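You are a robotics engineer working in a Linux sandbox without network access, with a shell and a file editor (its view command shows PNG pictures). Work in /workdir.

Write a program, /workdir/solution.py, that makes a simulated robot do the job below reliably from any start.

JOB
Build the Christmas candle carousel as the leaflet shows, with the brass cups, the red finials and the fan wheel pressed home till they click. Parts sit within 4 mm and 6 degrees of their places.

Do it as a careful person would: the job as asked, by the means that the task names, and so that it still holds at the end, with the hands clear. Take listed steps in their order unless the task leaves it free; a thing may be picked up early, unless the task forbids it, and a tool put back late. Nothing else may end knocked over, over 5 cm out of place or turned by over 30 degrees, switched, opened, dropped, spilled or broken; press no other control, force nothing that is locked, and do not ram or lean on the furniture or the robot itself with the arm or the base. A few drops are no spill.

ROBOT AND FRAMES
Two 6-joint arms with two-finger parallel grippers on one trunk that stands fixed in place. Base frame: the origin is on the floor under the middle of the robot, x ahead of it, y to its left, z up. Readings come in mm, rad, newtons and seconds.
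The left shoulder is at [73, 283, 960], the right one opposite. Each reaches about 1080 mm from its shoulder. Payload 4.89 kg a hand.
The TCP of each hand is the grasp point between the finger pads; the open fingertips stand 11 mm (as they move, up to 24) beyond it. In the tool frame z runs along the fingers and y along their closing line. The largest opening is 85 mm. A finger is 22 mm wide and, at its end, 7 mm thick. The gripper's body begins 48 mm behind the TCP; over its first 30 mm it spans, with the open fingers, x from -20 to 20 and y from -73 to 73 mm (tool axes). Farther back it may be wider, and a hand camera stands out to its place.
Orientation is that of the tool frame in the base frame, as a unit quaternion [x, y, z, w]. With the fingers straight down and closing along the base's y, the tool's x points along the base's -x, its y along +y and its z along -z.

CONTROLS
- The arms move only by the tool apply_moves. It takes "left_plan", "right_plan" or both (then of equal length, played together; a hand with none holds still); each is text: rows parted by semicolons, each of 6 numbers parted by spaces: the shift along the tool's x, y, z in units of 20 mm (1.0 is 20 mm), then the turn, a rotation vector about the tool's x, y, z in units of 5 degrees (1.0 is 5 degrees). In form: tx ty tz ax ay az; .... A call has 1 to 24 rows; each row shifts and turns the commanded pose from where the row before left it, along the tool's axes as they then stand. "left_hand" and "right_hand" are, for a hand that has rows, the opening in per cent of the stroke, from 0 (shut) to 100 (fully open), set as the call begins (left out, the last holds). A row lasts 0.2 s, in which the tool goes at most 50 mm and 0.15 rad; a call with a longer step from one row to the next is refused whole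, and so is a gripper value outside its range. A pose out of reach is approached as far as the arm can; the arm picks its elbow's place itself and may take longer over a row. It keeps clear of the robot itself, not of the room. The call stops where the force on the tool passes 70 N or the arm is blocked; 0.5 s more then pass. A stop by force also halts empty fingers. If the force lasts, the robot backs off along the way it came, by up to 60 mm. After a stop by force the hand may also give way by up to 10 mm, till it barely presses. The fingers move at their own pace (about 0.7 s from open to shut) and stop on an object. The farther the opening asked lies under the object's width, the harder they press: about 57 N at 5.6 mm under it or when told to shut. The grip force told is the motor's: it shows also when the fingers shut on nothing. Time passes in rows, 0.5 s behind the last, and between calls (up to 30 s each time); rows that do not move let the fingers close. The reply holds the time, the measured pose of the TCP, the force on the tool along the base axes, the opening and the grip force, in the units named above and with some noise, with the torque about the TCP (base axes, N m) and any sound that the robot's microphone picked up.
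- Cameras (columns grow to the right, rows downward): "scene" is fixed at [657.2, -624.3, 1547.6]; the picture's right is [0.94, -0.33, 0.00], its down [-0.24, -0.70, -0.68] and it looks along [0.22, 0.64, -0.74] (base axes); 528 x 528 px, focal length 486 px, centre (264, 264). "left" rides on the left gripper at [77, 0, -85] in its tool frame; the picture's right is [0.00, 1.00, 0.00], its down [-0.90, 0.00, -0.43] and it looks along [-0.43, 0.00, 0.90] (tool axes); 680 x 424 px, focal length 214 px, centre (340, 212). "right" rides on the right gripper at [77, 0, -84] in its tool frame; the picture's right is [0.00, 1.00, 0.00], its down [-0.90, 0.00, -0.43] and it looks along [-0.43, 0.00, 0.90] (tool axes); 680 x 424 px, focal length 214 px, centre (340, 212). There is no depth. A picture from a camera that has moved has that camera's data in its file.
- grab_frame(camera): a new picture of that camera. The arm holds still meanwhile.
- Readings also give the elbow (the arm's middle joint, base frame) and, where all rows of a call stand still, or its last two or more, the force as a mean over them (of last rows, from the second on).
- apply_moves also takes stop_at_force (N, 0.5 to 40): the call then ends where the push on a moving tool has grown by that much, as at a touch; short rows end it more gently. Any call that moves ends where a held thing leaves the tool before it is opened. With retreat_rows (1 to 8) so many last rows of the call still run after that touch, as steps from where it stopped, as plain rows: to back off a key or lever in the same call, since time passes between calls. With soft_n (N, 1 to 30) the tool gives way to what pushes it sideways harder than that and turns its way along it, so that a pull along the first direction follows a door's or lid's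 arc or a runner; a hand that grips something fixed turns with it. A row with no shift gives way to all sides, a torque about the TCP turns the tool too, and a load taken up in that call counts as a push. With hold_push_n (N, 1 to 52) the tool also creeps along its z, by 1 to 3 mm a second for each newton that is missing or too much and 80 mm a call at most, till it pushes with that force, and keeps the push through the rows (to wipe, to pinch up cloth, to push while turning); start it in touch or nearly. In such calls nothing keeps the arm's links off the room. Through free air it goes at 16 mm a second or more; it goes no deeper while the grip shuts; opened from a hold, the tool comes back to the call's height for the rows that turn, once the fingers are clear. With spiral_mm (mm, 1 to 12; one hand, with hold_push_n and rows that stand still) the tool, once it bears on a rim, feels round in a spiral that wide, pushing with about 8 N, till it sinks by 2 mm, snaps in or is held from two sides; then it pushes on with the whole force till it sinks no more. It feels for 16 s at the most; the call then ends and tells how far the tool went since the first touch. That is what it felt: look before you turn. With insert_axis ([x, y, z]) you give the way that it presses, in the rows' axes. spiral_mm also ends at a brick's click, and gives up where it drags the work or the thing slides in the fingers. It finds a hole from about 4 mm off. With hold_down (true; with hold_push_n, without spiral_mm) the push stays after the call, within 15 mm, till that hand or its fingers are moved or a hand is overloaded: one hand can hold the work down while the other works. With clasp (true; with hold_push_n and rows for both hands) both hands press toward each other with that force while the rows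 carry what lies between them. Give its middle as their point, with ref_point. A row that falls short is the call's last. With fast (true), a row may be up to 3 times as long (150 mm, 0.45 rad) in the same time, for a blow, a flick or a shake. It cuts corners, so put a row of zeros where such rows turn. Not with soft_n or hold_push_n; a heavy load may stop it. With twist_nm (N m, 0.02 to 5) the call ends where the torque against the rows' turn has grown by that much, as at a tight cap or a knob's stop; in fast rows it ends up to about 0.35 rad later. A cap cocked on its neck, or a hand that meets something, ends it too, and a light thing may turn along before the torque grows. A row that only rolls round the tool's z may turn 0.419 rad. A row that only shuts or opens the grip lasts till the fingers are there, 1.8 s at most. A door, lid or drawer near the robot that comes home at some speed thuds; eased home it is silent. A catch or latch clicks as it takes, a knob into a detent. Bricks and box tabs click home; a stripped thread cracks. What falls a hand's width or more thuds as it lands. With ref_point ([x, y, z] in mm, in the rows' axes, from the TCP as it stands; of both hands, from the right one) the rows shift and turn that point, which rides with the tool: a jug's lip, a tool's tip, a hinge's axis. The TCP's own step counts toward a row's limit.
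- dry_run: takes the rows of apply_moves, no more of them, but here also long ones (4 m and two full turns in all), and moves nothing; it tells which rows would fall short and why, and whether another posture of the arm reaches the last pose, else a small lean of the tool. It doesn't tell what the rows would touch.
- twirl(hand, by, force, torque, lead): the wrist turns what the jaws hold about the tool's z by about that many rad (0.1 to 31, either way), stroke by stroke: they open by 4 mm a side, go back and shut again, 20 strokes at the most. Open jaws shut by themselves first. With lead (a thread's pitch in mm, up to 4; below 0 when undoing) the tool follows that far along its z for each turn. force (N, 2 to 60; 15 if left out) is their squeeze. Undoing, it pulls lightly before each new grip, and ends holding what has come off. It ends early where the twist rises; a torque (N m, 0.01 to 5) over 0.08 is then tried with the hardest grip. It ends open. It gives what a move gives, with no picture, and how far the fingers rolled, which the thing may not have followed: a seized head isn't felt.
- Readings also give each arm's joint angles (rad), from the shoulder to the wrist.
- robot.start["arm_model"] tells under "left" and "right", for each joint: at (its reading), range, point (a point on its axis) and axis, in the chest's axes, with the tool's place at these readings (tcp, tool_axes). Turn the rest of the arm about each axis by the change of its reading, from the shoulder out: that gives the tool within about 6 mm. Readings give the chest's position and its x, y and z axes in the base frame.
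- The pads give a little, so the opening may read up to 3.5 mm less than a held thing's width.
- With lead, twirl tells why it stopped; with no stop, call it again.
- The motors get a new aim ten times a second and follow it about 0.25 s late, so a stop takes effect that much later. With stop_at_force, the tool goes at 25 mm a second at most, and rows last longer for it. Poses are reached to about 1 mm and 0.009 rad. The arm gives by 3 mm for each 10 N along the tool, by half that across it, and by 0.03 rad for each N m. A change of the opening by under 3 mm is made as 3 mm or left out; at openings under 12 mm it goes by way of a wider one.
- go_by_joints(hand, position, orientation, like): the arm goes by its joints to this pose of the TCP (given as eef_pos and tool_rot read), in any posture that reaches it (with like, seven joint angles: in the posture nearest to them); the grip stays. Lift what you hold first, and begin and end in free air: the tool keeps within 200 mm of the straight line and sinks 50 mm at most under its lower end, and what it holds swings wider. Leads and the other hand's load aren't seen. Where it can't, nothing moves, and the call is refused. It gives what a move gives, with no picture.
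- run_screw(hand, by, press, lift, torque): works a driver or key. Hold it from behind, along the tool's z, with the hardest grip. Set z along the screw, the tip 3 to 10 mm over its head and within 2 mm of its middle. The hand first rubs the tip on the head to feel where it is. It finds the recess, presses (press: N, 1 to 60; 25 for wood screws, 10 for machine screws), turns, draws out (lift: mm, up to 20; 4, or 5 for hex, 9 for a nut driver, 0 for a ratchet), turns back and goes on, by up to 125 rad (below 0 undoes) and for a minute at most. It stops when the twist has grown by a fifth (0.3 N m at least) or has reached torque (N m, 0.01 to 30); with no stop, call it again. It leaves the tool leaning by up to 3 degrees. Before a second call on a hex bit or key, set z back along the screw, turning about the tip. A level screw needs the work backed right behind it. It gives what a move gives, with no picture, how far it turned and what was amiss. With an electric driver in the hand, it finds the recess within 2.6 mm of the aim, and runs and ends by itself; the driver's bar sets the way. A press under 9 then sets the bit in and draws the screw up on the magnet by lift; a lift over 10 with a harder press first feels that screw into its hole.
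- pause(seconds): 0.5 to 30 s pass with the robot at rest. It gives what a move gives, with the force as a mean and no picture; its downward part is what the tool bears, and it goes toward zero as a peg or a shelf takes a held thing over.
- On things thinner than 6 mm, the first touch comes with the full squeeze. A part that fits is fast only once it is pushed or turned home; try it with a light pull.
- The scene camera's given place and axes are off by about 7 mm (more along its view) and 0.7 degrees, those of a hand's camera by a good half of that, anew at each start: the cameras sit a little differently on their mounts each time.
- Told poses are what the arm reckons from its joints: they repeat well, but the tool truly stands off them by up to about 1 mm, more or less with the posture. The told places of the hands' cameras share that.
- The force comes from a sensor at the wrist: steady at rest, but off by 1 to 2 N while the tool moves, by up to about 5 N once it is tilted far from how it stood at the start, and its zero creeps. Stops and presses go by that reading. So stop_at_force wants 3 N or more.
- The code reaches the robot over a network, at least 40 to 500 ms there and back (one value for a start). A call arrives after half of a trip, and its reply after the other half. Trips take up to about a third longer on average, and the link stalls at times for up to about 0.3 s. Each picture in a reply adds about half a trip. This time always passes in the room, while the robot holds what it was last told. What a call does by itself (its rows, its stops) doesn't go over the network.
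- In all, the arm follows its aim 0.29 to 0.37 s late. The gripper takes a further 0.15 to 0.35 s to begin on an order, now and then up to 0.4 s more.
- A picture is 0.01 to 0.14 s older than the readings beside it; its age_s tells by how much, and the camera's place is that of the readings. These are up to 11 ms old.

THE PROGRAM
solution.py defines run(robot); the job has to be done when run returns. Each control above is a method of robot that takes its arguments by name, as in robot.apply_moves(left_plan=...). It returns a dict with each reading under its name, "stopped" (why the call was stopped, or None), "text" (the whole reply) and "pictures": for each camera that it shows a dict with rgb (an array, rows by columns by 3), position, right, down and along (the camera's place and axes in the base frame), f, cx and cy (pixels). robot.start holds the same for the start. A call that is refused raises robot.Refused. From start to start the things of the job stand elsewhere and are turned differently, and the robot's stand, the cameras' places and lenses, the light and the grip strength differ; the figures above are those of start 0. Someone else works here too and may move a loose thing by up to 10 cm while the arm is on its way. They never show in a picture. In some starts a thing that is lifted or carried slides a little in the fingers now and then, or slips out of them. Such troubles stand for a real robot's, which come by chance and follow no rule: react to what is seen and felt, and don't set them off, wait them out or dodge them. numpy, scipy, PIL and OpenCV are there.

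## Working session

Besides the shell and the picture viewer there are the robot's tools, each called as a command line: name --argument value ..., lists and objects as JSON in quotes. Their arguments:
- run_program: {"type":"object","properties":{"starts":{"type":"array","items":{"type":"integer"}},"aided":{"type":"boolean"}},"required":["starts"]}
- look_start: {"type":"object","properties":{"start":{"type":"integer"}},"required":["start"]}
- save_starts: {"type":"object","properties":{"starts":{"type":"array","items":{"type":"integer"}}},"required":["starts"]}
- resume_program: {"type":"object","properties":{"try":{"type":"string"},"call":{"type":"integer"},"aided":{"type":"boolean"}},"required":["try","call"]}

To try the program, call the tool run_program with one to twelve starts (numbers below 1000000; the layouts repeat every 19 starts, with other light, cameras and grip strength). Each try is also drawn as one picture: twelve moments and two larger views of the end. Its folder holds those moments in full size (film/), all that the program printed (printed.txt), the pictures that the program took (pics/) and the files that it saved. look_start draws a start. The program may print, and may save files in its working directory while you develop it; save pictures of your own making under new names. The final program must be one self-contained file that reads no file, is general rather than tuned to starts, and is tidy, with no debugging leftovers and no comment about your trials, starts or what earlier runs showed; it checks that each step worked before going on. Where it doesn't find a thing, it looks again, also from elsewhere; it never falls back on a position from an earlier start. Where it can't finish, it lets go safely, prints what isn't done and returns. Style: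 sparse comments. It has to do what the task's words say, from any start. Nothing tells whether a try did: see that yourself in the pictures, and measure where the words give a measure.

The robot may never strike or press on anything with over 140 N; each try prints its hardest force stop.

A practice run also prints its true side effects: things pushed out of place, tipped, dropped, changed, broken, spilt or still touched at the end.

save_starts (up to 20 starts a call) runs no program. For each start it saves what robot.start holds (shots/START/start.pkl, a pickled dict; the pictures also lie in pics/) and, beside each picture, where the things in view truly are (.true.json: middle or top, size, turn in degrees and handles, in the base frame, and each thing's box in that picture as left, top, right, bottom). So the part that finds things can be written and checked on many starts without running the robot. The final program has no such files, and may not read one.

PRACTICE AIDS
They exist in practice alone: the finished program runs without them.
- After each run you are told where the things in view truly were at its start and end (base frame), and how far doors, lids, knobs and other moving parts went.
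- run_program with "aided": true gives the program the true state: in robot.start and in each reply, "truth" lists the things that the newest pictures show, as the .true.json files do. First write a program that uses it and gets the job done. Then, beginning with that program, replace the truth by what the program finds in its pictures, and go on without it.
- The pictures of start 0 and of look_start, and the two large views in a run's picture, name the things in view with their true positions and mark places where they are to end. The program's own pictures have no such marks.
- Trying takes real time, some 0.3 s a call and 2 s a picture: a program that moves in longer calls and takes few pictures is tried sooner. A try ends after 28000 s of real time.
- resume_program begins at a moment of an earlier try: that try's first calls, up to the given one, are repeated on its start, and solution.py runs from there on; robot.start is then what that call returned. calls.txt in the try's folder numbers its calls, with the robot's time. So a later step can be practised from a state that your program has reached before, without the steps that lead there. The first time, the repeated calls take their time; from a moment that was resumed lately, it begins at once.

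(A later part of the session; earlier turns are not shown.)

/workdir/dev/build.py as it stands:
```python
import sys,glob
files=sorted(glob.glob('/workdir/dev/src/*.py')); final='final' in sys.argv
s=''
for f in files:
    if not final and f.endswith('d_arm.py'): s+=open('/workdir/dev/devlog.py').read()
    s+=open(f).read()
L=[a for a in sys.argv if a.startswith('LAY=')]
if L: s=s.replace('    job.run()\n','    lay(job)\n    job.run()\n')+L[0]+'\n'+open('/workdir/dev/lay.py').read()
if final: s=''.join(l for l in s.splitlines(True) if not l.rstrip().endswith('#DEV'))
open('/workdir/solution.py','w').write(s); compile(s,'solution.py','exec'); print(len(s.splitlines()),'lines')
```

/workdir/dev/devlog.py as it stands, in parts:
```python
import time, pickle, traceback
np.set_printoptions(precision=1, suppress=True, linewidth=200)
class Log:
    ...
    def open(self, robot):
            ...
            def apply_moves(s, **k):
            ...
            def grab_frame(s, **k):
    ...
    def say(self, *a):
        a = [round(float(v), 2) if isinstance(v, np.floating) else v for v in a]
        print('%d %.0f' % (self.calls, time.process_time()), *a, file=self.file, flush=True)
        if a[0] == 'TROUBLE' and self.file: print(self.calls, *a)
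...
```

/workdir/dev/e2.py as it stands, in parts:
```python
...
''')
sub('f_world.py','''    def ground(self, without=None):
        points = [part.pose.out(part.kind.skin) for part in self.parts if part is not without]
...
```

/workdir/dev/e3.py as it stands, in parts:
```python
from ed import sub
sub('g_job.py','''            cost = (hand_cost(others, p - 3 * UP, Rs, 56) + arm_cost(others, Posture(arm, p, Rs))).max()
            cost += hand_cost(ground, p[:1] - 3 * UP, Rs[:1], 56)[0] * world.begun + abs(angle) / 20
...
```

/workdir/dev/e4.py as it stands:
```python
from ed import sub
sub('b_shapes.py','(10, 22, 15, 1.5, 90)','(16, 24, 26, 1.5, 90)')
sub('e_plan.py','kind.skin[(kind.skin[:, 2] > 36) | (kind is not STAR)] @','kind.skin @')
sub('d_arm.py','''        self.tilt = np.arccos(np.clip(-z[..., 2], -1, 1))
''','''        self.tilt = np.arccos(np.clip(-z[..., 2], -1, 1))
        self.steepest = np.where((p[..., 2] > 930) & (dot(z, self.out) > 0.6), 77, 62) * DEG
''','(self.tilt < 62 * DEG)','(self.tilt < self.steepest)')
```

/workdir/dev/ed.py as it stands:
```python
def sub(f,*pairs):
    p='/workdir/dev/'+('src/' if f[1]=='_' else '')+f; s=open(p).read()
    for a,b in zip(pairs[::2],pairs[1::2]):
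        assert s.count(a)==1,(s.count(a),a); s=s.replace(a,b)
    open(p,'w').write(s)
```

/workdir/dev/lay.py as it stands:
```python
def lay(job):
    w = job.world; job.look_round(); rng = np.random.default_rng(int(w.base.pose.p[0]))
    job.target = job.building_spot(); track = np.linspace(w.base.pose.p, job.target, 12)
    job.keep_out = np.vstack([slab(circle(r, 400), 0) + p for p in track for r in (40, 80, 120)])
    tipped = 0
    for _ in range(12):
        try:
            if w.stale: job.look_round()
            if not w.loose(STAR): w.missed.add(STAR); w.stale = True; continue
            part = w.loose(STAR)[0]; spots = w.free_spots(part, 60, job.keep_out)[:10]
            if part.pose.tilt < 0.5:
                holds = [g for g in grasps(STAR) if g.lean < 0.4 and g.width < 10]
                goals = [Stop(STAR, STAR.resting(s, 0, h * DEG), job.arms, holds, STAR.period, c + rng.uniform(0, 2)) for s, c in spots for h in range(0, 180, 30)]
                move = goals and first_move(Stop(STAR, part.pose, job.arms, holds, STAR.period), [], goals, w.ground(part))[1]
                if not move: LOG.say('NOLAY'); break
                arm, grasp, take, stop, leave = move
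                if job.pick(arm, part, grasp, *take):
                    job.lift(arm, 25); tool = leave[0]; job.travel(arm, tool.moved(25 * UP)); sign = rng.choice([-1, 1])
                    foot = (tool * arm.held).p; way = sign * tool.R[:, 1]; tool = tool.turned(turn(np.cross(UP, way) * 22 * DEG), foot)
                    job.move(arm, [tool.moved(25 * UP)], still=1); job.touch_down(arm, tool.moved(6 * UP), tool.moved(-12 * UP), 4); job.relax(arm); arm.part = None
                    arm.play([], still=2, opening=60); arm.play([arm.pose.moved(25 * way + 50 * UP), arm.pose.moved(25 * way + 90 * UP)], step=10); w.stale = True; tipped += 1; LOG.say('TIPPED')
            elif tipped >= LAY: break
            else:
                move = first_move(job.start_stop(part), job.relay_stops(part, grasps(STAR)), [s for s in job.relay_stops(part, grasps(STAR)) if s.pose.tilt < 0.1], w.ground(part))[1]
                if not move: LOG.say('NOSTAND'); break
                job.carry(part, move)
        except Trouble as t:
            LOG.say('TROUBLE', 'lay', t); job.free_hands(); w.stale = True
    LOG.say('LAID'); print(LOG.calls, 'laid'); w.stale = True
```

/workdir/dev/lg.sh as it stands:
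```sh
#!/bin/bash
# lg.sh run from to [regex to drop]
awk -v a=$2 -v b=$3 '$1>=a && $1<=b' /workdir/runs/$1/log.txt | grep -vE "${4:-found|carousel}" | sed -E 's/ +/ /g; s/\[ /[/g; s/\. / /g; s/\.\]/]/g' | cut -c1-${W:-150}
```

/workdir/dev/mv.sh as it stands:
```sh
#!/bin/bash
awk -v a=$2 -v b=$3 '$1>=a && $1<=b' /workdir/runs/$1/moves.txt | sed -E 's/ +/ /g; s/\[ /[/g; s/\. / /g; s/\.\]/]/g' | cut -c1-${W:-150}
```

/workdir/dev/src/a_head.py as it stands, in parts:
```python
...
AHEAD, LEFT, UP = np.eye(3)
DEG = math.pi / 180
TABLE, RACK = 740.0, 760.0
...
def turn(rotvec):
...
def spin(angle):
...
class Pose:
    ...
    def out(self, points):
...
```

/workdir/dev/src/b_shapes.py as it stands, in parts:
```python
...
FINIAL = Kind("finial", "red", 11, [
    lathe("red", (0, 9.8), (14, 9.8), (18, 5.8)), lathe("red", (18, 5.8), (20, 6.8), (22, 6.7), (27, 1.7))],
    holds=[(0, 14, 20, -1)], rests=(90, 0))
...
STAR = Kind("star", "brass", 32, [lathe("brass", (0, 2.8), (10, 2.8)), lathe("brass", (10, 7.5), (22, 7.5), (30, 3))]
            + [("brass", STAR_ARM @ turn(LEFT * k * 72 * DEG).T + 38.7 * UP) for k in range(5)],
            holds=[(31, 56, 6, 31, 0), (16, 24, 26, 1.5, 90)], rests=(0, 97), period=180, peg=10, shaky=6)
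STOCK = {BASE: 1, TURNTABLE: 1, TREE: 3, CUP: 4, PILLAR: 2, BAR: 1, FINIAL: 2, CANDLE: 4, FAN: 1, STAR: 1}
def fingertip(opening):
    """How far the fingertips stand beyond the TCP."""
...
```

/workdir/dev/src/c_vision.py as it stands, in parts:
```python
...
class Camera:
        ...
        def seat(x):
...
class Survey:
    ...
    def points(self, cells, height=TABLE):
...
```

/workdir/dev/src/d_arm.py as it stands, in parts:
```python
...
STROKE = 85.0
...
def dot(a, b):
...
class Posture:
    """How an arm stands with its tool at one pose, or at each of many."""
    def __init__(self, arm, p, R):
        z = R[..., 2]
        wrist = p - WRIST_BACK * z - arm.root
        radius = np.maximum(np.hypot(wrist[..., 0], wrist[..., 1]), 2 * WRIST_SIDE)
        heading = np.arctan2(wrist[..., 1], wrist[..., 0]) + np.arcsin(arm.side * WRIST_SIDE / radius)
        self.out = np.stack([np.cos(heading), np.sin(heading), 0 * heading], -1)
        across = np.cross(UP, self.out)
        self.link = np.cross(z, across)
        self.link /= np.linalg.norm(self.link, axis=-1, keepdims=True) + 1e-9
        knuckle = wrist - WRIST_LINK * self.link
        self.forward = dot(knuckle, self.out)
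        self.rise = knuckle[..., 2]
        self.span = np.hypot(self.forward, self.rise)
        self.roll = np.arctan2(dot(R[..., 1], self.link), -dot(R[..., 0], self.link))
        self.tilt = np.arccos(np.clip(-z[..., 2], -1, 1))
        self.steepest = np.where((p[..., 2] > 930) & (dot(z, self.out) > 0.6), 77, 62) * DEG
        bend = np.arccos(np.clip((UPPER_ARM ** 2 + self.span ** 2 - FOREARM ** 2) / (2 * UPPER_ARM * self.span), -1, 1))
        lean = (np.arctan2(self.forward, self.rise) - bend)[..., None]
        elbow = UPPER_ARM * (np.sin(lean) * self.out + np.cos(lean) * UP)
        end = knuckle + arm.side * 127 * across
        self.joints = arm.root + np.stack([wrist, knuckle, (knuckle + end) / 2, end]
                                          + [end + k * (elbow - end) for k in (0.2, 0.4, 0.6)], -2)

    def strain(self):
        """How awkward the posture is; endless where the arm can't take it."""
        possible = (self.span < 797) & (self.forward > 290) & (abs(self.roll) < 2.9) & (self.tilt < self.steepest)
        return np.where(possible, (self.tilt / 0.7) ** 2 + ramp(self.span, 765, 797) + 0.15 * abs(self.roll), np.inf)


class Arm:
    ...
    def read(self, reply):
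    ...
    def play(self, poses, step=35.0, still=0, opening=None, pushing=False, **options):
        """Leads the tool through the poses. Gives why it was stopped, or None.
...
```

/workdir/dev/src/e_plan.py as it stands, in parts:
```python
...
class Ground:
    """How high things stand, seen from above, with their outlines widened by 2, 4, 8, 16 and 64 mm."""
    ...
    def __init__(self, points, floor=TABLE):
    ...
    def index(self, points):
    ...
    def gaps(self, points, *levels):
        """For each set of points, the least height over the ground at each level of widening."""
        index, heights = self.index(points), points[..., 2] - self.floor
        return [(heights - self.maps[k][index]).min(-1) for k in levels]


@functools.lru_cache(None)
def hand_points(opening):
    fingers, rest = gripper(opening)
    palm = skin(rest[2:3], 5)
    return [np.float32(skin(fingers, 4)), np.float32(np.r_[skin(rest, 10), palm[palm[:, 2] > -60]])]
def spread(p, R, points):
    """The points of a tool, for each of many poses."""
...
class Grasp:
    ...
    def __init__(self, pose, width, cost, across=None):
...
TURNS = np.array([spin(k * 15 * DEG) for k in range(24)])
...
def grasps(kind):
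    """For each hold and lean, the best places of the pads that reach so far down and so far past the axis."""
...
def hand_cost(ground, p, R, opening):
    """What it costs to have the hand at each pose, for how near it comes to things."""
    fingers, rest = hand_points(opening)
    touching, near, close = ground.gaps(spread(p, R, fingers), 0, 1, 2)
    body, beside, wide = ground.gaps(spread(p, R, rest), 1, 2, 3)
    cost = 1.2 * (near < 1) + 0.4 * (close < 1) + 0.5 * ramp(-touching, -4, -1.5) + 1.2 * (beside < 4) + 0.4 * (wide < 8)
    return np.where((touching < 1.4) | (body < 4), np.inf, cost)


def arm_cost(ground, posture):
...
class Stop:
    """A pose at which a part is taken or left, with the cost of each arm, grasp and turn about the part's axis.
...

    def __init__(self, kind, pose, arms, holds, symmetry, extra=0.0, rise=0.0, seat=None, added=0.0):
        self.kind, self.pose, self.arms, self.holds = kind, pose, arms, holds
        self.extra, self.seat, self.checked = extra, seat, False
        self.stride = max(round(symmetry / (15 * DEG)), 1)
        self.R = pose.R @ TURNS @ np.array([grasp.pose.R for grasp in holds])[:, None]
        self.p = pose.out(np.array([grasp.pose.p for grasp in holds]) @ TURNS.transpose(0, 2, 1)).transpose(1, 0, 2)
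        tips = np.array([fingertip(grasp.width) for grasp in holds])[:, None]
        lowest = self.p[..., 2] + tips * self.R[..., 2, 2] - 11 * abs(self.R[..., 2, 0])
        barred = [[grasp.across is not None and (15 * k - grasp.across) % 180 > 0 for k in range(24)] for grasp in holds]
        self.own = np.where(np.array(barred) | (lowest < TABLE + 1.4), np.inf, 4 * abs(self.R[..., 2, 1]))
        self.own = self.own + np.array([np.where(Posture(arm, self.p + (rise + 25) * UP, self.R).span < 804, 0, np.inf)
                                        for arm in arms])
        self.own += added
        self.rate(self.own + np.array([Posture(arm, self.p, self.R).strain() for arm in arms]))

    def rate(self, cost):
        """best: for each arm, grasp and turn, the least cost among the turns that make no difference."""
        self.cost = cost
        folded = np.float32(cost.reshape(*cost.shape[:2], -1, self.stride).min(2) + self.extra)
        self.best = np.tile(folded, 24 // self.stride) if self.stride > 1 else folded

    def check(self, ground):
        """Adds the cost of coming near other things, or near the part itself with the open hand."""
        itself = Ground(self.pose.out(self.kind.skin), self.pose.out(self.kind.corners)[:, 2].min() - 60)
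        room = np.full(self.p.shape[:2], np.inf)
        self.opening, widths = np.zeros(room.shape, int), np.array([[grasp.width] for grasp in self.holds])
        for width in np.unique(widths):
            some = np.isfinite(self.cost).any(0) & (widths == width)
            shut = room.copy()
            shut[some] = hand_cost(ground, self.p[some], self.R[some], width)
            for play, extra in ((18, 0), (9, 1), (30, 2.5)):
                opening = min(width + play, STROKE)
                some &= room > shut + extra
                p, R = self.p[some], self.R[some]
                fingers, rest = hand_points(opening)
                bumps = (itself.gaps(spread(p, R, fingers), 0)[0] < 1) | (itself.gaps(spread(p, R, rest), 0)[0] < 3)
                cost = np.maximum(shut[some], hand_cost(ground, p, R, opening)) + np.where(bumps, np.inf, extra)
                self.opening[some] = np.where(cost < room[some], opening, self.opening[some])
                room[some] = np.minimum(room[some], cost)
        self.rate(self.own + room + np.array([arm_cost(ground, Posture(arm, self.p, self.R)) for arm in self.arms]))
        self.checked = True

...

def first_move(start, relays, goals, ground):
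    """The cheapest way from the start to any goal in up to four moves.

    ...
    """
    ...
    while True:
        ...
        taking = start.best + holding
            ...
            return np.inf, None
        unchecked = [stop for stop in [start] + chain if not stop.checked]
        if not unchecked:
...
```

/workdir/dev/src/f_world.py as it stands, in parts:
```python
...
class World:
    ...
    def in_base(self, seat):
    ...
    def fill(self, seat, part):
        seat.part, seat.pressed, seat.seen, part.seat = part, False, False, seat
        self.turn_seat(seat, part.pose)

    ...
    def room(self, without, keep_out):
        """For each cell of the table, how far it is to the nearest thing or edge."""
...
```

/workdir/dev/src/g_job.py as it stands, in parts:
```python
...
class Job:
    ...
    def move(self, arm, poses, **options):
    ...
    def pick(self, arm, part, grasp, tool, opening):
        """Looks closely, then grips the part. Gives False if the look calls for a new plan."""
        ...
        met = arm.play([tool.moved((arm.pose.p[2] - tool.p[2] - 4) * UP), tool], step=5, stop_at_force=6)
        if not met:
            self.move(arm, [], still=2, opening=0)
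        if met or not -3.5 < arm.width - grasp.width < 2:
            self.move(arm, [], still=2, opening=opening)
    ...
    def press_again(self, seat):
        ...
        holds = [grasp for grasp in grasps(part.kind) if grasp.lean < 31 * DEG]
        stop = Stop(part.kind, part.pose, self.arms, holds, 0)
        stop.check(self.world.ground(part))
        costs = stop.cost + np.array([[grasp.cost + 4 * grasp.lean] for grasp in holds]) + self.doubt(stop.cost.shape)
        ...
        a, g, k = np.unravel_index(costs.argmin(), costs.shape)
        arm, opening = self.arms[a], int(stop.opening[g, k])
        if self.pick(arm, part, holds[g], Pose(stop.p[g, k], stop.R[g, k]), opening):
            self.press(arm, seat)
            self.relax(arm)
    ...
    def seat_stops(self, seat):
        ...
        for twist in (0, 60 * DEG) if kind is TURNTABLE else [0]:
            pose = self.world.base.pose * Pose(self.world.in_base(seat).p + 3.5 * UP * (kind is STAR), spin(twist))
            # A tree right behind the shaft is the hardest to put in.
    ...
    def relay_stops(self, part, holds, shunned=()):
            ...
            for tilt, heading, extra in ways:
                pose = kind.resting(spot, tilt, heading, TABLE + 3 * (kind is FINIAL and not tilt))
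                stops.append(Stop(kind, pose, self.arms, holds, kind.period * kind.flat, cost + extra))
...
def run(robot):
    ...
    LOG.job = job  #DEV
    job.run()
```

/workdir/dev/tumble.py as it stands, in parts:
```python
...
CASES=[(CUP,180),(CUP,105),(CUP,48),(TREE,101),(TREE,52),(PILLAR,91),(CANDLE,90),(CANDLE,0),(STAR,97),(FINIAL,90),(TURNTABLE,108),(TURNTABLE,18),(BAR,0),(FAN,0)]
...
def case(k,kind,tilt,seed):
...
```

```bash
cd /workdir/dev; tail -4 /workdir/runs/016_start49/log.txt | cut -c1-150; cat /workdir/runs/016_start49/printed.txt | tail -5; tail -2 /workdir/runs/016_start49/calls.txt; free -m; cat /sys/fs/cgroup/memory.max /sys/fs/cgroup/memory.peak /sys/fs/cgroup/memory.events 2>/dev/null; nproc; python3 - <<'E'
import re,glob
for f in sorted(glob.glob('/workdir/runs/016*/log.txt')):
    L=open(f).read().splitlines(); M={int(l.split()[0]):l for l in open(f.replace('log.txt','moves.txt'))}
    print(f[18:26],end=' ')
    for i,l in enumerate(L):
        m=re.search(r'PLAN star t(9\d|1\d\d) \w+ lean (\d+) c([\d.]+).*-> (SEAT|spot t\d+)',l)
        if m:
            c=int(l.split()[0]); w=[re.search(r' w ([\d.]+)',M[k]).group(1) for k in range(c,c+14) if k in M and "_hand': 0.0" in M[k]][:1]
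            nxt=[x for x in L[i+1:i+12]]; j=[k for k,x in enumerate(nxt) if 'PLAN' in x or 'TROUBLE' in x or 'sits' in x]; e=nxt[j[0]] if j else ''
            print('[%d %s/%s>%s w%s %s]'%(c,m.group(2),m.group(3),m.group(4)[-4:],w and w[0],' '.join(e.split()[2:6]) if 'TROUBLE' not in e else e.split('star')[-1][:9]),end=' ')
    print()
E
```

```text
144 81 found candle 0.68 [ 854.  -199.3  777.8] 0 | true [ 854. -199.  778.] y-81 t0
144 81 found turntable 0.66 [1061.7 -139.5  827. ] 18 | true [1061. -140.  827.] y90 t18
144 81 found cup 0.61 [ 945.4 -245.   754.3] 0 
144 81 found star 0.43 [ 723.9 -482.1  746.7] 96 | true [ 724. -482.  747.] y91 t97
143 281.5 s apply_moves
144 281.5 s grab_frame
               total        used        free      shared  buff/cache   available
Mem:            3987         366        3557          13         295        3620
Swap:              0           0           0
2
start43/ [109 38/4.6>t t0 w14.8 ] [151 59/5.6>t t0 w27.2  slipped ] 
start44/ [81 38/4.6>t t0 w15.2 ] [155 52/4.9>t t0 w27.2  has shif] [212 59/5.6>t t0 w27.2 ] [275 45/5.1>t t0 w14.8 ] [316 59/5.9>t t0 w27.6  is not w] [366 59/5.1>t t0 w27.2  slipped ] [409 59/5.1>t t0 w27.6  has shif] [466 59/5.9>t t0 w26.4  has shif] [524 59/5.1>t t0 w28.8 ] [1160 59/6.7>t t0 w26.8 PLAN star t0 left] 
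start45/ [78 45/4.6>t t0 w14.8 ] [150 38/5.0>t t0 w14.8 ] [191 45/5.9>t t0 w14.8 ] [231 59/6.2>t t0 w27.3 ] [295 59/5.4>t t0 w28.4 ] [336 59/6.2>t t0 w28.1 ] [377 52/6.8>t t0 w15.1 ] [418 59/7.4>t t0 w28.4 ] [459 59/8.2>t t0 w28.1 ] [940 52/8.6>t t0 w14.8 ] [980 45/8.8>t t0 w15.1 ] [1021 38/8.2>t t0 w18.8 ] [1062 59/10.0>t t0 w28.1 ] 
start49/ 
start52/ [113 52/4.6>t t0 w27.6  has shif] [169 45/4.6>t t0 w5.7 ] [209 52/5.1>t t0 w27.3  has shif] [263 52/5.1>t t0 w27.6  has shif] [317 59/4.9>t t0 w27.6 ] [366 105/4.7> t97 w0.0 375 275 T] [407 105/4.7> t97 w16.5 ] [448 105/5.5> t97 w0.0 ] [992 59/4.9>t t0 w27.9 sits turntable 0.76 [-0.2] [1040 90/5.3> t97 w33.6 ] [1081 75/5.3> t97 w27.6 PLAN star t97 left] [1100 59/5.9>t t0 w26.4 PLAN star t0 left] 
```

```bash
cd /workdir/dev; ./lg.sh 016_start52 330 378 'found (cup|cand|pil|tree|fin|cross|fan|turn)|carousel'; W=170 ./mv.sh 016_start52 367 378; python3 show.py 260 2 016_start52:371,373
```

```text
330 239 held star 0.014 [0 0 1.5] 0 at [817.3 436.8 794.7] | true [818 436 797] y180 t0
332 239 down star [0 0 -2]
335 240 gone star [818 436.1 772 ]
335 240 other 0.4 [820.3 414.4 739.4] 0
335 240 refit star 0.08 0.37 [820.2 414.5 769.3] 0 moved [2.4 -21.7 -0.6] | true [818 398 747] y166 t97
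366 258 found star 0.43 [817.9 398.1 746.7] 96 | true [818 398 747] y166 t97
366 275 PLAN star t96 left lean 105 c4.7 [820 405 770] t9 r-63 s666 44 -> spot t97 [766 460 770] t8 r13 s633 44
371 275 refit star 0.58 0.68 [817.9 398.4 746.4] 96 moved [-0.2 0.4 -0.3] | true [818 398 747] y166 t97
373 275 refit star 0.61 0.73 [817.8 398.6 746 ] 96 moved [-0.1 0.2 -0.6] | true [818 398 747] y166 t97
375 275 TROUBLE lay stopped in row 1 (left hand): the force on the tool passed its limit at 70 N (the readings are from after the stop); the commanded
376 275 TROUBLE lay stopped in row 3 (left hand): the held thing left the tool; the commanded pose is now the measured one
367 805.1 r [655.8 -334 1060.5] e [-0.4 0.1 0.5] 0.4 F [-0.5 -0.2 -1.8] w 85.2 
368 808.4 r [470.4 -560.3 1058.7] e [0.4 -0.3 -1.3] 0.4 F [0.3 0.8 -0.7] w 85.2 
369 813.9 l [820.2 405.5 867.7] e [0.1 1 -0.9] 0.3 F [0.1 -0.2 0.6] w 44.1 {'left_hand': 51.8}
370 815.3 l [819.7 405.3 804.9] e [-0.4 0.8 -0.2] 0.3 F [0 0 0.1] w 44.1 {'left_hand': 51.8}
372 817.0 l [820.9 404.6 784.8] e [0.7 -0.2 -0.3] 0.1 F [0.3 -0.4 0.5] w 44.1 
374 818.6 l [820 405.6 769 ] e [-0 0.7 -0.5] 0.5 F [-0.4 -0.7 0.6] w 44.1 {'stop_at_force': 6}
375 820.2 l [821.2 405.6 778.9] e [1.2 0 9.9] 0.7 F [0.7 -0.4 6.5] w 0.0 stopped in row 1 (left hand): the force on the tool passed its limit a {'left_hand': 0.0}
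376 821.4 l [821.3 405.7 850 ] e [0.1 0.1 -150 ] 0.1 F [0.1 -0.8 -0.2] w 0.0 stopped in row 3 (left hand): the held thing left the tool; the comman 
377 823.2 l [821.4 405.9 999.5] e [0.1 0.2 -0.5] 0.0 F [0.1 -0.6 0.3] w 0.0 
378 826.7 l [623.2 431.3 1000.7] e [0.3 0.1 0.7] 0.3 F [0.8 -0.8 0.2] w 85.2 {'left_hand': 100.0}
```

View /workdir/pics/a.png

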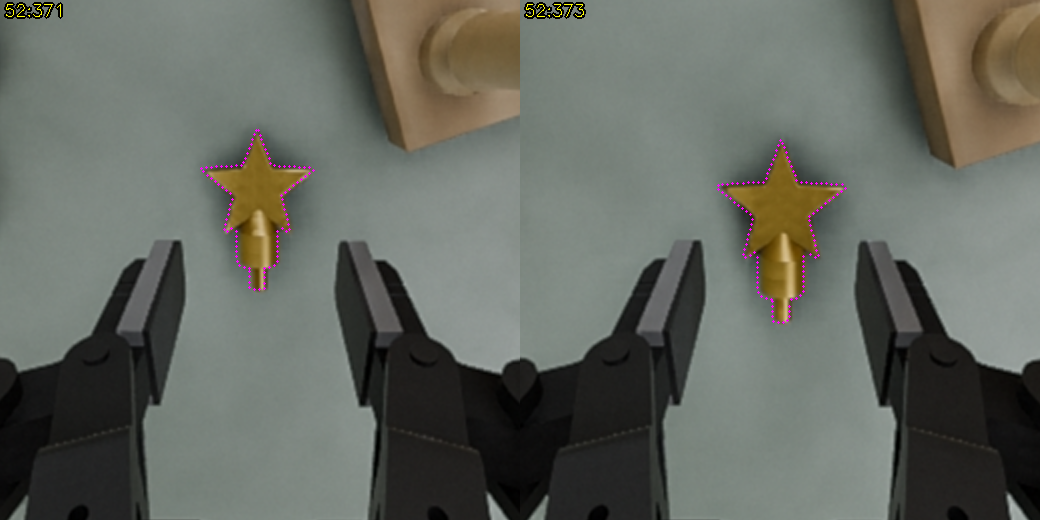

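```bash
cd /workdir/dev; cat > e5.py <<'E'
from ed import sub
sub('b_shapes.py','(16, 24, 26, 1.5, 90)','(10, 20, 15, -6.5, 90)')
sub('d_arm.py','''        self.steepest = np.where((p[..., 2] > 930) & (dot(z, self.out) > 0.6), 77, 62) * DEG
''','','(self.tilt < self.steepest)','(self.tilt < 62 * DEG)')
sub('g_job.py','TABLE + 3 * (kind is FINIAL and not tilt))','TABLE + {FINIAL: 3, STAR: 7}.get(kind, 0) * (not tilt))',
'''            pose = self.world.base.pose * Pose(self.world.in_base(seat).p + 3.5 * UP * (kind is STAR), spin(twist))''',
'''            pose = self.world.base.pose * Pose(self.world.in_base(seat).p, spin(twist))''',
'''        if not met:
            self.move(arm, [], still=2, opening=0)
        if met or not''','''        if met or arm.play([], still=2, opening=0) or not''')
sub('f_world.py','''        seat.part, seat.pressed, seat.seen, part.seat = part, False, False, seat
''','''        seat.part, seat.pressed, seat.seen, part.seat, part.views = part, False, False, seat, []
''')
sub('e_plan.py','''        index, heights = self.index(points), points[..., 2] - self.floor
        return [(heights - self.maps[k][index]).min(-1) for k in levels]
''','''        index, heights = self.index(points), points[..., 2] - self.floor
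        return [(heights - self.maps[k][index]).min(-1) for k in levels]

    def tool_gaps(self, p, R, points, *levels):
        """The same for the points of a tool at each of many poses."""
        batches = [slice(k, k + 100) for k in range(0, len(p) + 1, 100)]
        return np.hstack([self.gaps(spread(p[some], R[some], points), *levels) for some in batches])
''','ground.gaps(spread(p, R, fingers), 0, 1, 2)','ground.tool_gaps(p, R, fingers, 0, 1, 2)',
'ground.gaps(spread(p, R, rest), 1, 2, 3)','ground.tool_gaps(p, R, rest, 1, 2, 3)',
'(itself.gaps(spread(p, R, fingers), 0)[0] < 1) | (itself.gaps(spread(p, R, rest), 0)[0] < 3)','(itself.tool_gaps(p, R, fingers, 0)[0] < 1) | (itself.tool_gaps(p, R, rest, 0)[0] < 3)')
E
cat > m1.py <<'E'
from tumble import *
import resource
for c,k in ((8,2),(9,3),(5,4),(0,5)):
    t=time.time(); print(CASES[c][0].name,case(k,*CASES[c],k+1),len(grasps(CASES[c][0])),resource.getrusage(0).ru_maxrss//1024,'MB %.0f s'%(time.time()-t),flush=True)
E
python3 m1.py; python3 e5.py; python3 m1.py; python3 - <<'E'
from dv import *
for g in grasps(STAR):
    if g.width>10 and g.pose.R[1,1]>0 and g.lean<1.6: print(round(g.lean/DEG),round(g.cost,1),g.pose.out(fingertip(g.width)*UP).round(0)[::2],end='; ')
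E
```

```text
star 2 354 650 MB 24 s
finial 3 204 650 MB 9 s
pillar 1 408 650 MB 5 s
cup 3 176 650 MB 10 s
star 2 294 560 MB 19 s
finial 3 204 560 MB 9 s
pillar 1 408 560 MB 5 s
cup 3 176 560 MB 9 s
30 5.5 [-6.  5.]; 30 5.3 [-3.  0.]; 38 4.9 [-3.  4.]; 38 4.9 [-2.  2.]; 38 4.9 [-1.  1.]; 45 4.7 [-2.  5.]; 45 4.7 [-1.  4.]; 45 4.6 [1. 2.]; 52 4.6 [-1.  6.]; 52 4.5 [0. 5.]; 52 4.4 [3. 3.]; 59 5.4 [-2.  8.]; 59 4.5 [0. 7.]; 59 4.2 [5. 4.]; 75 4.6 [1. 8.]; 75 4.4 [3. 8.]; 75 4.3 [4. 8.]; 75 4.1 [12.  6.]; 90 4.5 [ 3. 10.]; 90 4.4 [ 4. 10.]; 90 4.3 [ 5. 10.]; 90 4.2 [ 7. 10.]; 90 4.1 [11. 10.]; 
```

```bash
cd /workdir/dev; cat > e6.py <<'E'
from ed import sub
s=open('src/e_plan.py').read()
a=s.index('    def __init__(self, kind, pose, arms, holds, symmetry'); b=s.index('def first_move')
s=s[:a]+'''    def __init__(self, kind, pose, arms, holds, symmetry, extra=0.0, rise=0.0, seat=None, added=0.0):
        self.kind, self.pose, self.arms, self.holds = kind, pose, arms, holds
        self.extra, self.seat, self.opening = extra, seat, None
        self.stride = max(round(symmetry / (15 * DEG)), 1)
        p, R = self.tools()
        tips = np.array([[fingertip(grasp.width)] for grasp in holds])
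        lowest = p[..., 2] + tips * R[..., 2, 2] - 11 * abs(R[..., 2, 0])
        across = np.array([[np.nan if grasp.across is None else grasp.across] for grasp in holds])
        barred = ((15 * np.arange(24) - across) % 180 > 0) | (lowest < TABLE + 1.4)
        too_far = np.array([Posture(arm, p + (rise + 25) * UP, R).span > 804 for arm in arms])
        self.own = np.float32(np.where(barred | too_far, np.inf, 4 * abs(R[..., 2, 1])) + added)
        self.rate(self.own + np.array([Posture(arm, p, R).strain() for arm in arms]))

    def tools(self):
        """The tool's place and axes for each grasp and turn."""
        p = np.array([grasp.pose.p for grasp in self.holds]) @ TURNS.transpose(0, 2, 1)
        R = self.pose.R @ TURNS @ np.array([grasp.pose.R for grasp in self.holds])[:, None]
        return self.pose.out(p).transpose(1, 0, 2), R

    def rate(self, cost):
        """best: for each arm, grasp and turn, the least cost among the turns that make no difference."""
        self.cost = np.float32(cost)
        folded = np.float32(cost.reshape(*cost.shape[:2], -1, self.stride).min(2) + self.extra)
        self.best = np.tile(folded, 24 // self.stride) if self.stride > 1 else folded

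    def check(self, ground):
        """Adds the cost of coming near other things, or near the part itself with the open hand."""
        itself = Ground(self.pose.out(self.kind.skin), self.pose.out(self.kind.corners)[:, 2].min() - 60)
        p, R = self.tools()
        room, self.opening = np.full(p.shape[:2], np.inf), np.zeros(p.shape[:2], np.uint8)
        widths = np.array([[grasp.width] for grasp in self.holds])
        for width in np.unique(widths):
            some = np.isfinite(self.cost).any(0) & (widths == width)
            shut = room.copy()
            shut[some] = hand_cost(ground, p[some], R[some], width)
            for play, extra in ((18, 0), (9, 1), (30, 2.5)):
                opening = min(width + play, STROKE)
                some &= room > shut + extra
                fingers, rest = (itself.tool_gaps(p[some], R[some], points, 0)[0] for points in hand_points(opening))
                cost = np.maximum(shut[some], hand_cost(ground, p[some], R[some], opening))
                cost += np.where((fingers < 1) | (rest < 3), np.inf, extra)
                self.opening[some] = np.where(cost < room[some], opening, self.opening[some])
                room[some] = np.minimum(room[some], cost)
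        self.rate(self.own + room + np.array([arm_cost(ground, Posture(arm, p, R)) for arm in self.arms]))

    def hand(self, arm, grasp, turn_index):
        """The tool's pose and the opening, for the cheapest turn that comes to the same as the given one."""
        turns = np.arange(turn_index % self.stride, 24, self.stride)
        k = turns[self.cost[arm, grasp, turns].argmin()]
        return self.pose * Pose(0 * UP, TURNS[k]) * self.holds[grasp].pose, int(self.opening[grasp, k])


'''+s[b:]
s=s.replace('if not stop.checked]','if stop.opening is None]')
open('src/e_plan.py','w').write(s)
sub('g_job.py','''        stop = Stop(part.kind, part.pose, self.arms, holds, 0)
''','''        stop = Stop(part.kind, part.pose, self.arms, holds, 2 * math.pi)
''','''        arm, opening = self.arms[a], int(stop.opening[g, k])
        if self.pick(arm, part, holds[g], Pose(stop.p[g, k], stop.R[g, k]), opening):
''','''        arm, (tool, opening) = self.arms[a], stop.hand(a, g, k)
        if self.pick(arm, part, holds[g], tool, opening):
''')
E
python3 e6.py; python3 m1.py; sed -i "s/print('%d %.0f' % (self.calls, time.process_time())/print('%d %.0f' % (self.calls, time.process_time())/; s/^import time, pickle, traceback/import time, pickle, traceback, resource/" devlog.py; grep -n "stop\.[pR]\b\|\.checked" src/*.py *.py; sed -i 's/^    job.run()$/    job.run()\n    print(resource.getrusage(0).ru_maxrss \/\/ 1024, "MB")  #DEV/' src/g_job.py; tail -5 src/g_job.py;  grep -h "PLAN star" cache/t_2_star_97_3.txt | sed -E 's/ +/ /g' | cut -c1-140
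```

```text
star 2 294 373 MB 21 s
finial 3 204 373 MB 8 s
pillar 1 408 373 MB 4 s
cup 3 176 373 MB 9 s
e6.py:57:s=s.replace('if not stop.checked]','if stop.opening is None]')
e6.py:62:        if self.pick(arm, part, holds[g], Pose(stop.p[g, k], stop.R[g, k]), opening):
    robot = LOG.open(robot)  #DEV
    job = Job(robot)
    LOG.job = job  #DEV
    job.run()
    print(resource.getrusage(0).ru_maxrss // 1024, "MB")  #DEV
0 22 PLAN star t97 left lean 59 c5.4 [629. 301. 770.] t38 r-107 s518 33 -> spot t0 [777. 492. 767.] t59 r-82 s552 45
0 22 PLAN star t0 left lean 0 c0.7 [788. 472. 796.] t0 r-15 s622 24 -> SEAT [720. 12. 996.] t0 r82 s720 24
```

```bash
cd /workdir/dev; sed -i "s/    LOG.say('LAID'); print(LOG.calls, 'laid'); w.stale = True/    LOG.say('LAID'); print(LOG.calls, 'laid'); w.stale = True; job.run = lambda: 0/" lay.py; python3 build.py 'LAY=6'; cat > sl.py <<'E'
import re,glob,sys
for f in sorted(glob.glob('/workdir/runs/%s*/log.txt'%sys.argv[1])):
    L=open(f).read().splitlines(); M={int(l.split()[0]):l for l in open(f.replace('log.txt','moves.txt'))}
    print(f[18:26],end=' ')
    for i,l in enumerate(L):
        m=re.search(r'PLAN star t(9\d|1\d\d) \w+ lean (\d+) c([\d.]+).*-> (SEAT|spot t\d+)',l)
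        if m:
            c=int(l.split()[0]); w=[re.search(r' w ([\d.]+)',M[k]).group(1) for k in range(c,c+14) if k in M and "_hand': 0.0" in M[k]][:1]
            nxt=[x for x in L[i+1:i+12]]; j=[k for k,x in enumerate(nxt) if 'PLAN' in x or 'TROUBLE' in x or 'sits' in x or 'found' in x]; nxt=nxt[:j[0]+1] if j else nxt
            h=[x.split('|')[-1].split()[-1] for x in nxt if (' held ' in x or ' slid ' in x) and '|' in x]; d=[x.split()[-1] for x in nxt if ' down ' in x]
            r=[x.split('|')[-1].split()[-1] for x in nxt if ' refit ' in x and '|' in x][-1:]
            print('[%d %s/%s>%s w%s %s %s %s %s]'%(c,m.group(2),m.group(3),m.group(4)[-3:],w and w[0],''.join(h),''.join(d),''.join(r),nxt[-1].split('TROUBLE')[-1][4:22] if 'TROUBLE' in nxt[-1] else ''),end=' ')
    print()
E
```

```text
1890 lines
```

run_program --starts '[43,45,52]' --aided true

```text
start 43: the program ran to its end; ended at 817 s after 380 calls; force stops 0; side effects: none; picture: runs/017_start43/film.png
truly, at the start (base frame, mm): carousel base middle [926.0, 159.0, 750.0], turned 99.0 degrees; turntable middle [1090.0, -139.0, 827.0], turned -124.0 degrees; fir tree middle [685.0, 558.0, 772.0], turned 154.0 degrees; fir tree middle [726.0, 186.0, 772.0], turned 27.0 degrees; fir tree middle [695.0, 99.0, 772.0], turned 102.0 degrees; pillar middle [768.0, 519.0, 821.0], turned -89.0 degrees; pillar middle [769.0, 459.0, 821.0], turned -89.0 degrees; cross bar middle [755.0, 146.0, 747.0], turned -89.0 degrees; candle middle [785.0, -62.0, 778.0], turned -86.0 degrees; candle middle [789.0, -123.0, 778.0], turned -86.0 degrees; candle middle [794.0, -185.0, 778.0], turned -86.0 degrees; candle middle [799.0, -247.0, 778.0], turned -86.0 degrees; star middle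 [921.0, 557.0, 770.0], turned 50.0 degrees; finial middle [701.0, 321.0, 750.0], turned -15.0 degrees; finial middle [912.0, -15.0, 750.0], turned -178.0 degrees; candle cup middle [804.0, -325.0, 754.0], turned 80.0 degrees
truly, at the end (base frame, mm): carousel base middle [926.0, 159.0, 750.0], turned 99.0 degrees; turntable middle [1090.0, -139.0, 827.0], turned -124.0 degrees; fir tree middle [685.0, 558.0, 772.0], turned 154.0 degrees; fir tree middle [726.0, 186.0, 772.0], turned 27.0 degrees; fir tree middle [695.0, 99.0, 772.0], turned 102.0 degrees; pillar middle [768.0, 519.0, 821.0], turned -89.0 degrees; pillar middle [769.0, 459.0, 821.0], turned -89.0 degrees; cross bar middle [755.0, 146.0, 747.0], turned -89.0 degrees; candle middle [785.0, -62.0, 778.0], turned -86.0 degrees; candle middle [789.0, -123.0, 778.0], turned -86.0 degrees; candle middle [794.0, -185.0, 778.0], turned -86.0 degrees; candle middle [799.0, -247.0, 778.0], turned -86.0 degrees; star middle [858.0, 573.0, 747.0], turned -142.0 degrees; finial middle [701.0, 321.0, 750.0], turned -15.0 degrees; finial middle [912.0, -15.0, 750.0], turned -178.0 degrees; candle cup middle [804.0, -325.0, 754.0], turned 80.0 degrees
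205 TROUBLE lay no good grip on the star
380 TROUBLE lay the star is not where it was
380 laid
488 MB

start 45: the program ran to its end; ended at 1012 s after 447 calls; force stops 0; side effects: none; picture: runs/017_start45/film.png
truly, at the start (base frame, mm): carousel base middle [892.0, 168.0, 750.0], turned -88.0 degrees; turntable middle [1052.0, -134.0, 831.0], turned -11.0 degrees; fir tree middle [697.0, 571.0, 772.0], turned 135.0 degrees; fir tree middle [790.0, 527.0, 772.0], turned -102.0 degrees; fir tree middle [622.0, 36.0, 772.0], turned 28.0 degrees; pillar middle [750.0, 448.0, 821.0], turned -96.0 degrees; pillar middle [743.0, 388.0, 821.0], turned -96.0 degrees; cross bar middle [721.0, 148.0, 747.0], turned -90.0 degrees; candle middle [759.0, -57.0, 778.0], turned -90.0 degrees; candle middle [759.0, -119.0, 778.0], turned -90.0 degrees; candle middle [759.0, -181.0, 778.0], turned -90.0 degrees; candle middle [759.0, -243.0, 778.0], turned -90.0 degrees; star middle [623.0, 455.0, 770.0], turned 121.0 degrees; finial middle [621.0, 385.0, 750.0], turned 18.0 degrees; finial middle [749.0, 4.0, 750.0], turned -108.0 degrees; candle cup middle [861.0, -235.0, 754.0], turned 155.0 degrees
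truly, at the end (base frame, mm): carousel base middle [892.0, 168.0, 750.0], turned -88.0 degrees; turntable middle [1052.0, -134.0, 831.0], turned -11.0 degrees; fir tree middle [697.0, 571.0, 772.0], turned 135.0 degrees; fir tree middle [790.0, 527.0, 772.0], turned -102.0 degrees; fir tree middle [622.0, 36.0, 772.0], turned 28.0 degrees; pillar middle [750.0, 448.0, 821.0], turned -96.0 degrees; pillar middle [743.0, 388.0, 821.0], turned -96.0 degrees; cross bar middle [721.0, 148.0, 747.0], turned -90.0 degrees; candle middle [759.0, -57.0, 778.0], turned -90.0 degrees; candle middle [759.0, -119.0, 778.0], turned -90.0 degrees; candle middle [759.0, -181.0, 778.0], turned -90.0 degrees; candle middle [759.0, -243.0, 778.0], turned -90.0 degrees; star middle [738.0, 628.0, 747.0], turned -163.0 degrees; finial middle [621.0, 385.0, 750.0], turned 18.0 degrees; finial middle [749.0, 4.0, 750.0], turned -108.0 degrees; candle cup middle [861.0, -235.0, 754.0], turned 155.0 degrees
397 TROUBLE lay the star is not where it was
447 laid
485 MB

start 52: the program ran to its end; ended at 968 s after 438 calls; force stops 0; side effects: none; picture: runs/017_start52/film.png
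truly, at the start (base frame, mm): carousel base middle [843.0, 36.0, 750.0], turned 84.0 degrees; turntable middle [898.0, -265.0, 837.0], turned -93.0 degrees; fir tree middle [622.0, 84.0, 772.0], turned 163.0 degrees; fir tree middle [694.0, 122.0, 772.0], turned -5.0 degrees; fir tree middle [620.0, 335.0, 772.0], turned -15.0 degrees; pillar middle [745.0, 360.0, 821.0], turned -86.0 degrees; pillar middle [750.0, 300.0, 821.0], turned -86.0 degrees; cross bar middle [694.0, -5.0, 747.0], turned -87.0 degrees; candle middle [791.0, -209.0, 778.0], turned -87.0 degrees; candle middle [795.0, -271.0, 778.0], turned -87.0 degrees; candle middle [798.0, -332.0, 778.0], turned -87.0 degrees; candle middle [801.0, -394.0, 778.0], turned -87.0 degrees; star middle [630.0, 280.0, 770.0], turned -88.0 degrees; finial middle [682.0, 169.0, 750.0], turned 98.0 degrees; finial middle [666.0, -253.0, 750.0], turned -82.0 degrees; candle cup middle [895.0, -363.0, 754.0], turned 119.0 degrees
truly, at the end (base frame, mm): carousel base middle [843.0, 36.0, 750.0], turned 84.0 degrees; turntable middle [898.0, -265.0, 837.0], turned -93.0 degrees; fir tree middle [622.0, 84.0, 772.0], turned 163.0 degrees; fir tree middle [694.0, 122.0, 772.0], turned -5.0 degrees; fir tree middle [620.0, 335.0, 772.0], turned -15.0 degrees; pillar middle [745.0, 360.0, 821.0], turned -86.0 degrees; pillar middle [750.0, 300.0, 821.0], turned -86.0 degrees; cross bar middle [694.0, -5.0, 747.0], turned -87.0 degrees; candle middle [791.0, -209.0, 778.0], turned -87.0 degrees; candle middle [795.0, -271.0, 778.0], turned -87.0 degrees; candle middle [798.0, -332.0, 778.0], turned -87.0 degrees; candle middle [801.0, -394.0, 778.0], turned -87.0 degrees; star middle [673.0, 475.0, 747.0],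 turned 89.0 degrees; finial middle [682.0, 169.0, 750.0], turned 98.0 degrees; finial middle [666.0, -253.0, 750.0], turned -82.0 degrees; candle cup middle [895.0, -363.0, 754.0], turned 119.0 degrees
325 TROUBLE lay no good grip on the star
438 laid
484 MB
```

```bash
cd /workdir/dev; python3 sl.py 017
```

```text
start43/ [175 59/5.4> t0 w14.8 t5 2.5] t97  no good grip on t] [236 59/5.4> t0 w14.8 t2 1.7] t97 ] [287 59/5.4> t0 w14.8 t1 1.6] t97 ] [336 90/4.5>t97 w14.8 t95 1.2] t97 ] [356 59/5.4> t0 w14.8 t9 0.8] t97  the star is not w] 
start45/ [78 59/5.4> t0 w14.8 t1 1.7] t97 ] [127 90/4.5>t97 w14.8 t97 -0.1] t97 ] [144 59/5.4> t0 w14.8 t1 1.9] t97 ] [195 59/5.4> t0 w15.1 t2 1.3] t97 ] [275 90/4.4>t97 w14.8 t96 -2.7] t97 ] [292 59/5.4> t0 w14.8 t1 1.6] t97 ] [375 59/5.4> t0 w14.8 t1 1.9] t97  the star is not w] [428 59/5.4> t0 w14.8 t2 0.4] t97 ] 
start52/ [80 59/5.4> t0 w15.3 t1 1.8] t97 ] [131 90/4.4>t97 w14.7 t98 -0.6] t97 ] [149 59/5.4> t0 w15.3 t2 1.1] t97 ] [229 105/4.5>t97 w14.7 t96 0.5] t97 ] [248 59/5.4> t0 w14.7 t1 1.6] t97 ] [297 59/5.4> t0 w14.7 t0 1.6] t97  no good grip on t] [420 90/4.5>t97 w14.7 t98 -0.1] t97 ] 
```

```bash
cd /workdir/dev; W=130 ./mv.sh 017_start45 88 97; cp /workdir/solution.py /tmp/keep.py; cat > /workdir/solution.py <<'E'
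def run(robot):
    def star():
        r = robot.grab_frame(camera="left"); print([(t['centre'], t['tilt']) for t in r['truth'] if t['name'] == 'star'], r['left_width'], r['left_eef_pos'])
    star()
    for w in (22, 28, 53, 70):
        robot.apply_moves(left_plan="0 0 0 0 0 0; 0 0 0 0 0 0", left_hand=w); star()
E
grep -E "^9[0-9] " /workdir/runs/017_start45/calls.txt | head -8
```

```text
88 203.7 l [722 686.1 795.2] e [0.3 -0.1 -0.1] 0.1 F [-0.1 -0.4 -1.5] w 14.8 
89 209.3 l [791.6 635.7 792.3] e [-0 -0 -0.2] 0.2 F [-0.2 0 1.9] w 14.8 
90 210.3 l [791.6 635.7 792.4] e [-0 -0 -0.1] 0.2 F [-0.4 0.1 1.5] w 14.8 
92 212.4 l [791.7 635.8 773.4] e [0.1 0.1 -0.1] 0.4 F [-0.7 -1.2 2.3] w 14.8 {'stop_at_force': 4}
93 214.6 l [791.9 635.9 761.8] e [0.3 0.2 14.3] 0.3 F [-0.1 -0.5 2.4] w 14.8 stopped in row 8 (left hand): the force on the tool c
94 216.2 l [791.9 635.8 761.9] e [0 -0.1 0.1] 0.4 F [-0.5 -0.9 2.4] w 45.5 {'left_hand': 52.9}
95 218.4 l [791.4 635.8 839.9] e [-0.5 0 -0.5] 0.0 F [-0.5 0.4 1.6] w 45.5 
97 220.6 l [792.3 635.7 1000.7] e [0.9 -0.1 0.7] 0.2 F [-0.8 -0.7 0.8] w 45.5 
90 210.3 s apply_moves
91 210.4 s grab_frame
92 212.4 s apply_moves
93 214.6 s apply_moves
94 216.2 s apply_moves
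95 218.4 s apply_moves
96 218.5 s grab_frame
97 220.6 s apply_moves
```

resume_program --try "017_start45" --call 93 --aided true

```text
start 45: the program crashed; ended at 215 s after 1 calls; force stops 0; side effects: cc star is still touched; picture: runs/018_start45/film.png
truly, at the start (base frame, mm): carousel base middle [892.0, 168.0, 750.0], turned -88.0 degrees; turntable middle [1052.0, -134.0, 831.0], turned -11.0 degrees; fir tree middle [697.0, 571.0, 772.0], turned 135.0 degrees; fir tree middle [790.0, 527.0, 772.0], turned -102.0 degrees; fir tree middle [622.0, 36.0, 772.0], turned 28.0 degrees; pillar middle [750.0, 448.0, 821.0], turned -96.0 degrees; pillar middle [743.0, 388.0, 821.0], turned -96.0 degrees; cross bar middle [721.0, 148.0, 747.0], turned -90.0 degrees; candle middle [759.0, -57.0, 778.0], turned -90.0 degrees; candle middle [759.0, -119.0, 778.0], turned -90.0 degrees; candle middle [759.0, -181.0, 778.0], turned -90.0 degrees; candle middle [759.0, -243.0, 778.0], turned -90.0 degrees; star middle [623.0, 455.0, 770.0], turned 121.0 degrees; finial middle [621.0, 385.0, 750.0], turned 18.0 degrees; finial middle [749.0, 4.0, 750.0], turned -108.0 degrees; candle cup middle [861.0, -235.0, 754.0], turned 155.0 degrees
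truly, at the end (base frame, mm): carousel base middle [892.0, 168.0, 750.0], turned -88.0 degrees; turntable middle [1052.0, -134.0, 831.0], turned -11.0 degrees; fir tree middle [697.0, 571.0, 772.0], turned 135.0 degrees; fir tree middle [790.0, 527.0, 772.0], turned -102.0 degrees; fir tree middle [622.0, 36.0, 772.0], turned 28.0 degrees; pillar middle [750.0, 448.0, 821.0], turned -96.0 degrees; pillar middle [743.0, 388.0, 821.0], turned -96.0 degrees; cross bar middle [721.0, 148.0, 747.0], turned -90.0 degrees; candle middle [759.0, -57.0, 778.0], turned -90.0 degrees; candle middle [759.0, -119.0, 778.0], turned -90.0 degrees; candle middle [759.0, -181.0, 778.0], turned -90.0 degrees; candle middle [759.0, -243.0, 778.0], turned -90.0 degrees; star middle [803.0, 616.0, 773.0], turned -149.0 degrees; finial middle [621.0, 385.0, 750.0], turned 18.0 degrees; finial middle [749.0, 4.0, 750.0], turned -108.0 degrees; candle cup middle [861.0, -235.0, 754.0], turned 155.0 degrees
Traceback (most recent call last):
  File "solution.py", line 4, in run
    star()
    ~~~~^^
  File "solution.py", line 3, in star
    r = robot.grab_frame(camera="left"); print([(t['centre'], t['tilt']) for t in r['truth'] if t['name'] == 'star'], r['left_width'], r['left_eef_pos'])
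                                                                                                                      ~^^^^^^^^^^^^^^
KeyError: 'left_width'
```

```bash
cat > /workdir/solution.py <<'E'
def run(robot):
    def star():
        r = robot.grab_frame(camera="left"); print([(t['centre'], t['tilt']) for t in r['truth'] if t['name'] == 'star'])
    star()
    for w in (22, 28, 40, 53, 70):
        r = robot.apply_moves(left_plan="0 0 0 0 0 0; 0 0 0 0 0 0", left_hand=w); print(r['left_width'], end=' '); star()
E
```

```text
(no output)
```

resume_program --try "017_start45" --call 93 --aided true

```text
start 45: the program ran to its end; ended at 223 s after 11 calls; force stops 0; side effects: none; picture: runs/019_start45/film.png
truly, at the start (base frame, mm): carousel base middle [892.0, 168.0, 750.0], turned -88.0 degrees; turntable middle [1052.0, -134.0, 831.0], turned -11.0 degrees; fir tree middle [697.0, 571.0, 772.0], turned 135.0 degrees; fir tree middle [790.0, 527.0, 772.0], turned -102.0 degrees; fir tree middle [622.0, 36.0, 772.0], turned 28.0 degrees; pillar middle [750.0, 448.0, 821.0], turned -96.0 degrees; pillar middle [743.0, 388.0, 821.0], turned -96.0 degrees; cross bar middle [721.0, 148.0, 747.0], turned -90.0 degrees; candle middle [759.0, -57.0, 778.0], turned -90.0 degrees; candle middle [759.0, -119.0, 778.0], turned -90.0 degrees; candle middle [759.0, -181.0, 778.0], turned -90.0 degrees; candle middle [759.0, -243.0, 778.0], turned -90.0 degrees; star middle [623.0, 455.0, 770.0], turned 121.0 degrees; finial middle [621.0, 385.0, 750.0], turned 18.0 degrees; finial middle [749.0, 4.0, 750.0], turned -108.0 degrees; candle cup middle [861.0, -235.0, 754.0], turned 155.0 degrees
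truly, at the end (base frame, mm): carousel base middle [892.0, 168.0, 750.0], turned -88.0 degrees; turntable middle [1052.0, -134.0, 831.0], turned -11.0 degrees; fir tree middle [697.0, 571.0, 772.0], turned 135.0 degrees; fir tree middle [790.0, 527.0, 772.0], turned -102.0 degrees; fir tree middle [622.0, 36.0, 772.0], turned 28.0 degrees; pillar middle [750.0, 448.0, 821.0], turned -96.0 degrees; pillar middle [743.0, 388.0, 821.0], turned -96.0 degrees; cross bar middle [721.0, 148.0, 747.0], turned -90.0 degrees; candle middle [759.0, -57.0, 778.0], turned -90.0 degrees; candle middle [759.0, -119.0, 778.0], turned -90.0 degrees; candle middle [759.0, -181.0, 778.0], turned -90.0 degrees; candle middle [759.0, -243.0, 778.0], turned -90.0 degrees; star middle [824.0, 584.0, 747.0], turned -148.0 degrees; finial middle [621.0, 385.0, 750.0], turned 18.0 degrees; finial middle [749.0, 4.0, 750.0], turned -108.0 degrees; candle cup middle [861.0, -235.0, 754.0], turned 155.0 degrees
[([803.0, 616.0, 773.0], 1)]
18.3 [([824.0, 584.0, 747.0], 97)]
23.5 [([824.0, 584.0, 747.0], 97)]
34.5 [([824.0, 584.0, 747.0], 97)]
45.5 [([824.0, 584.0, 747.0], 97)]
59.7 [([824.0, 584.0, 747.0], 97)]
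```

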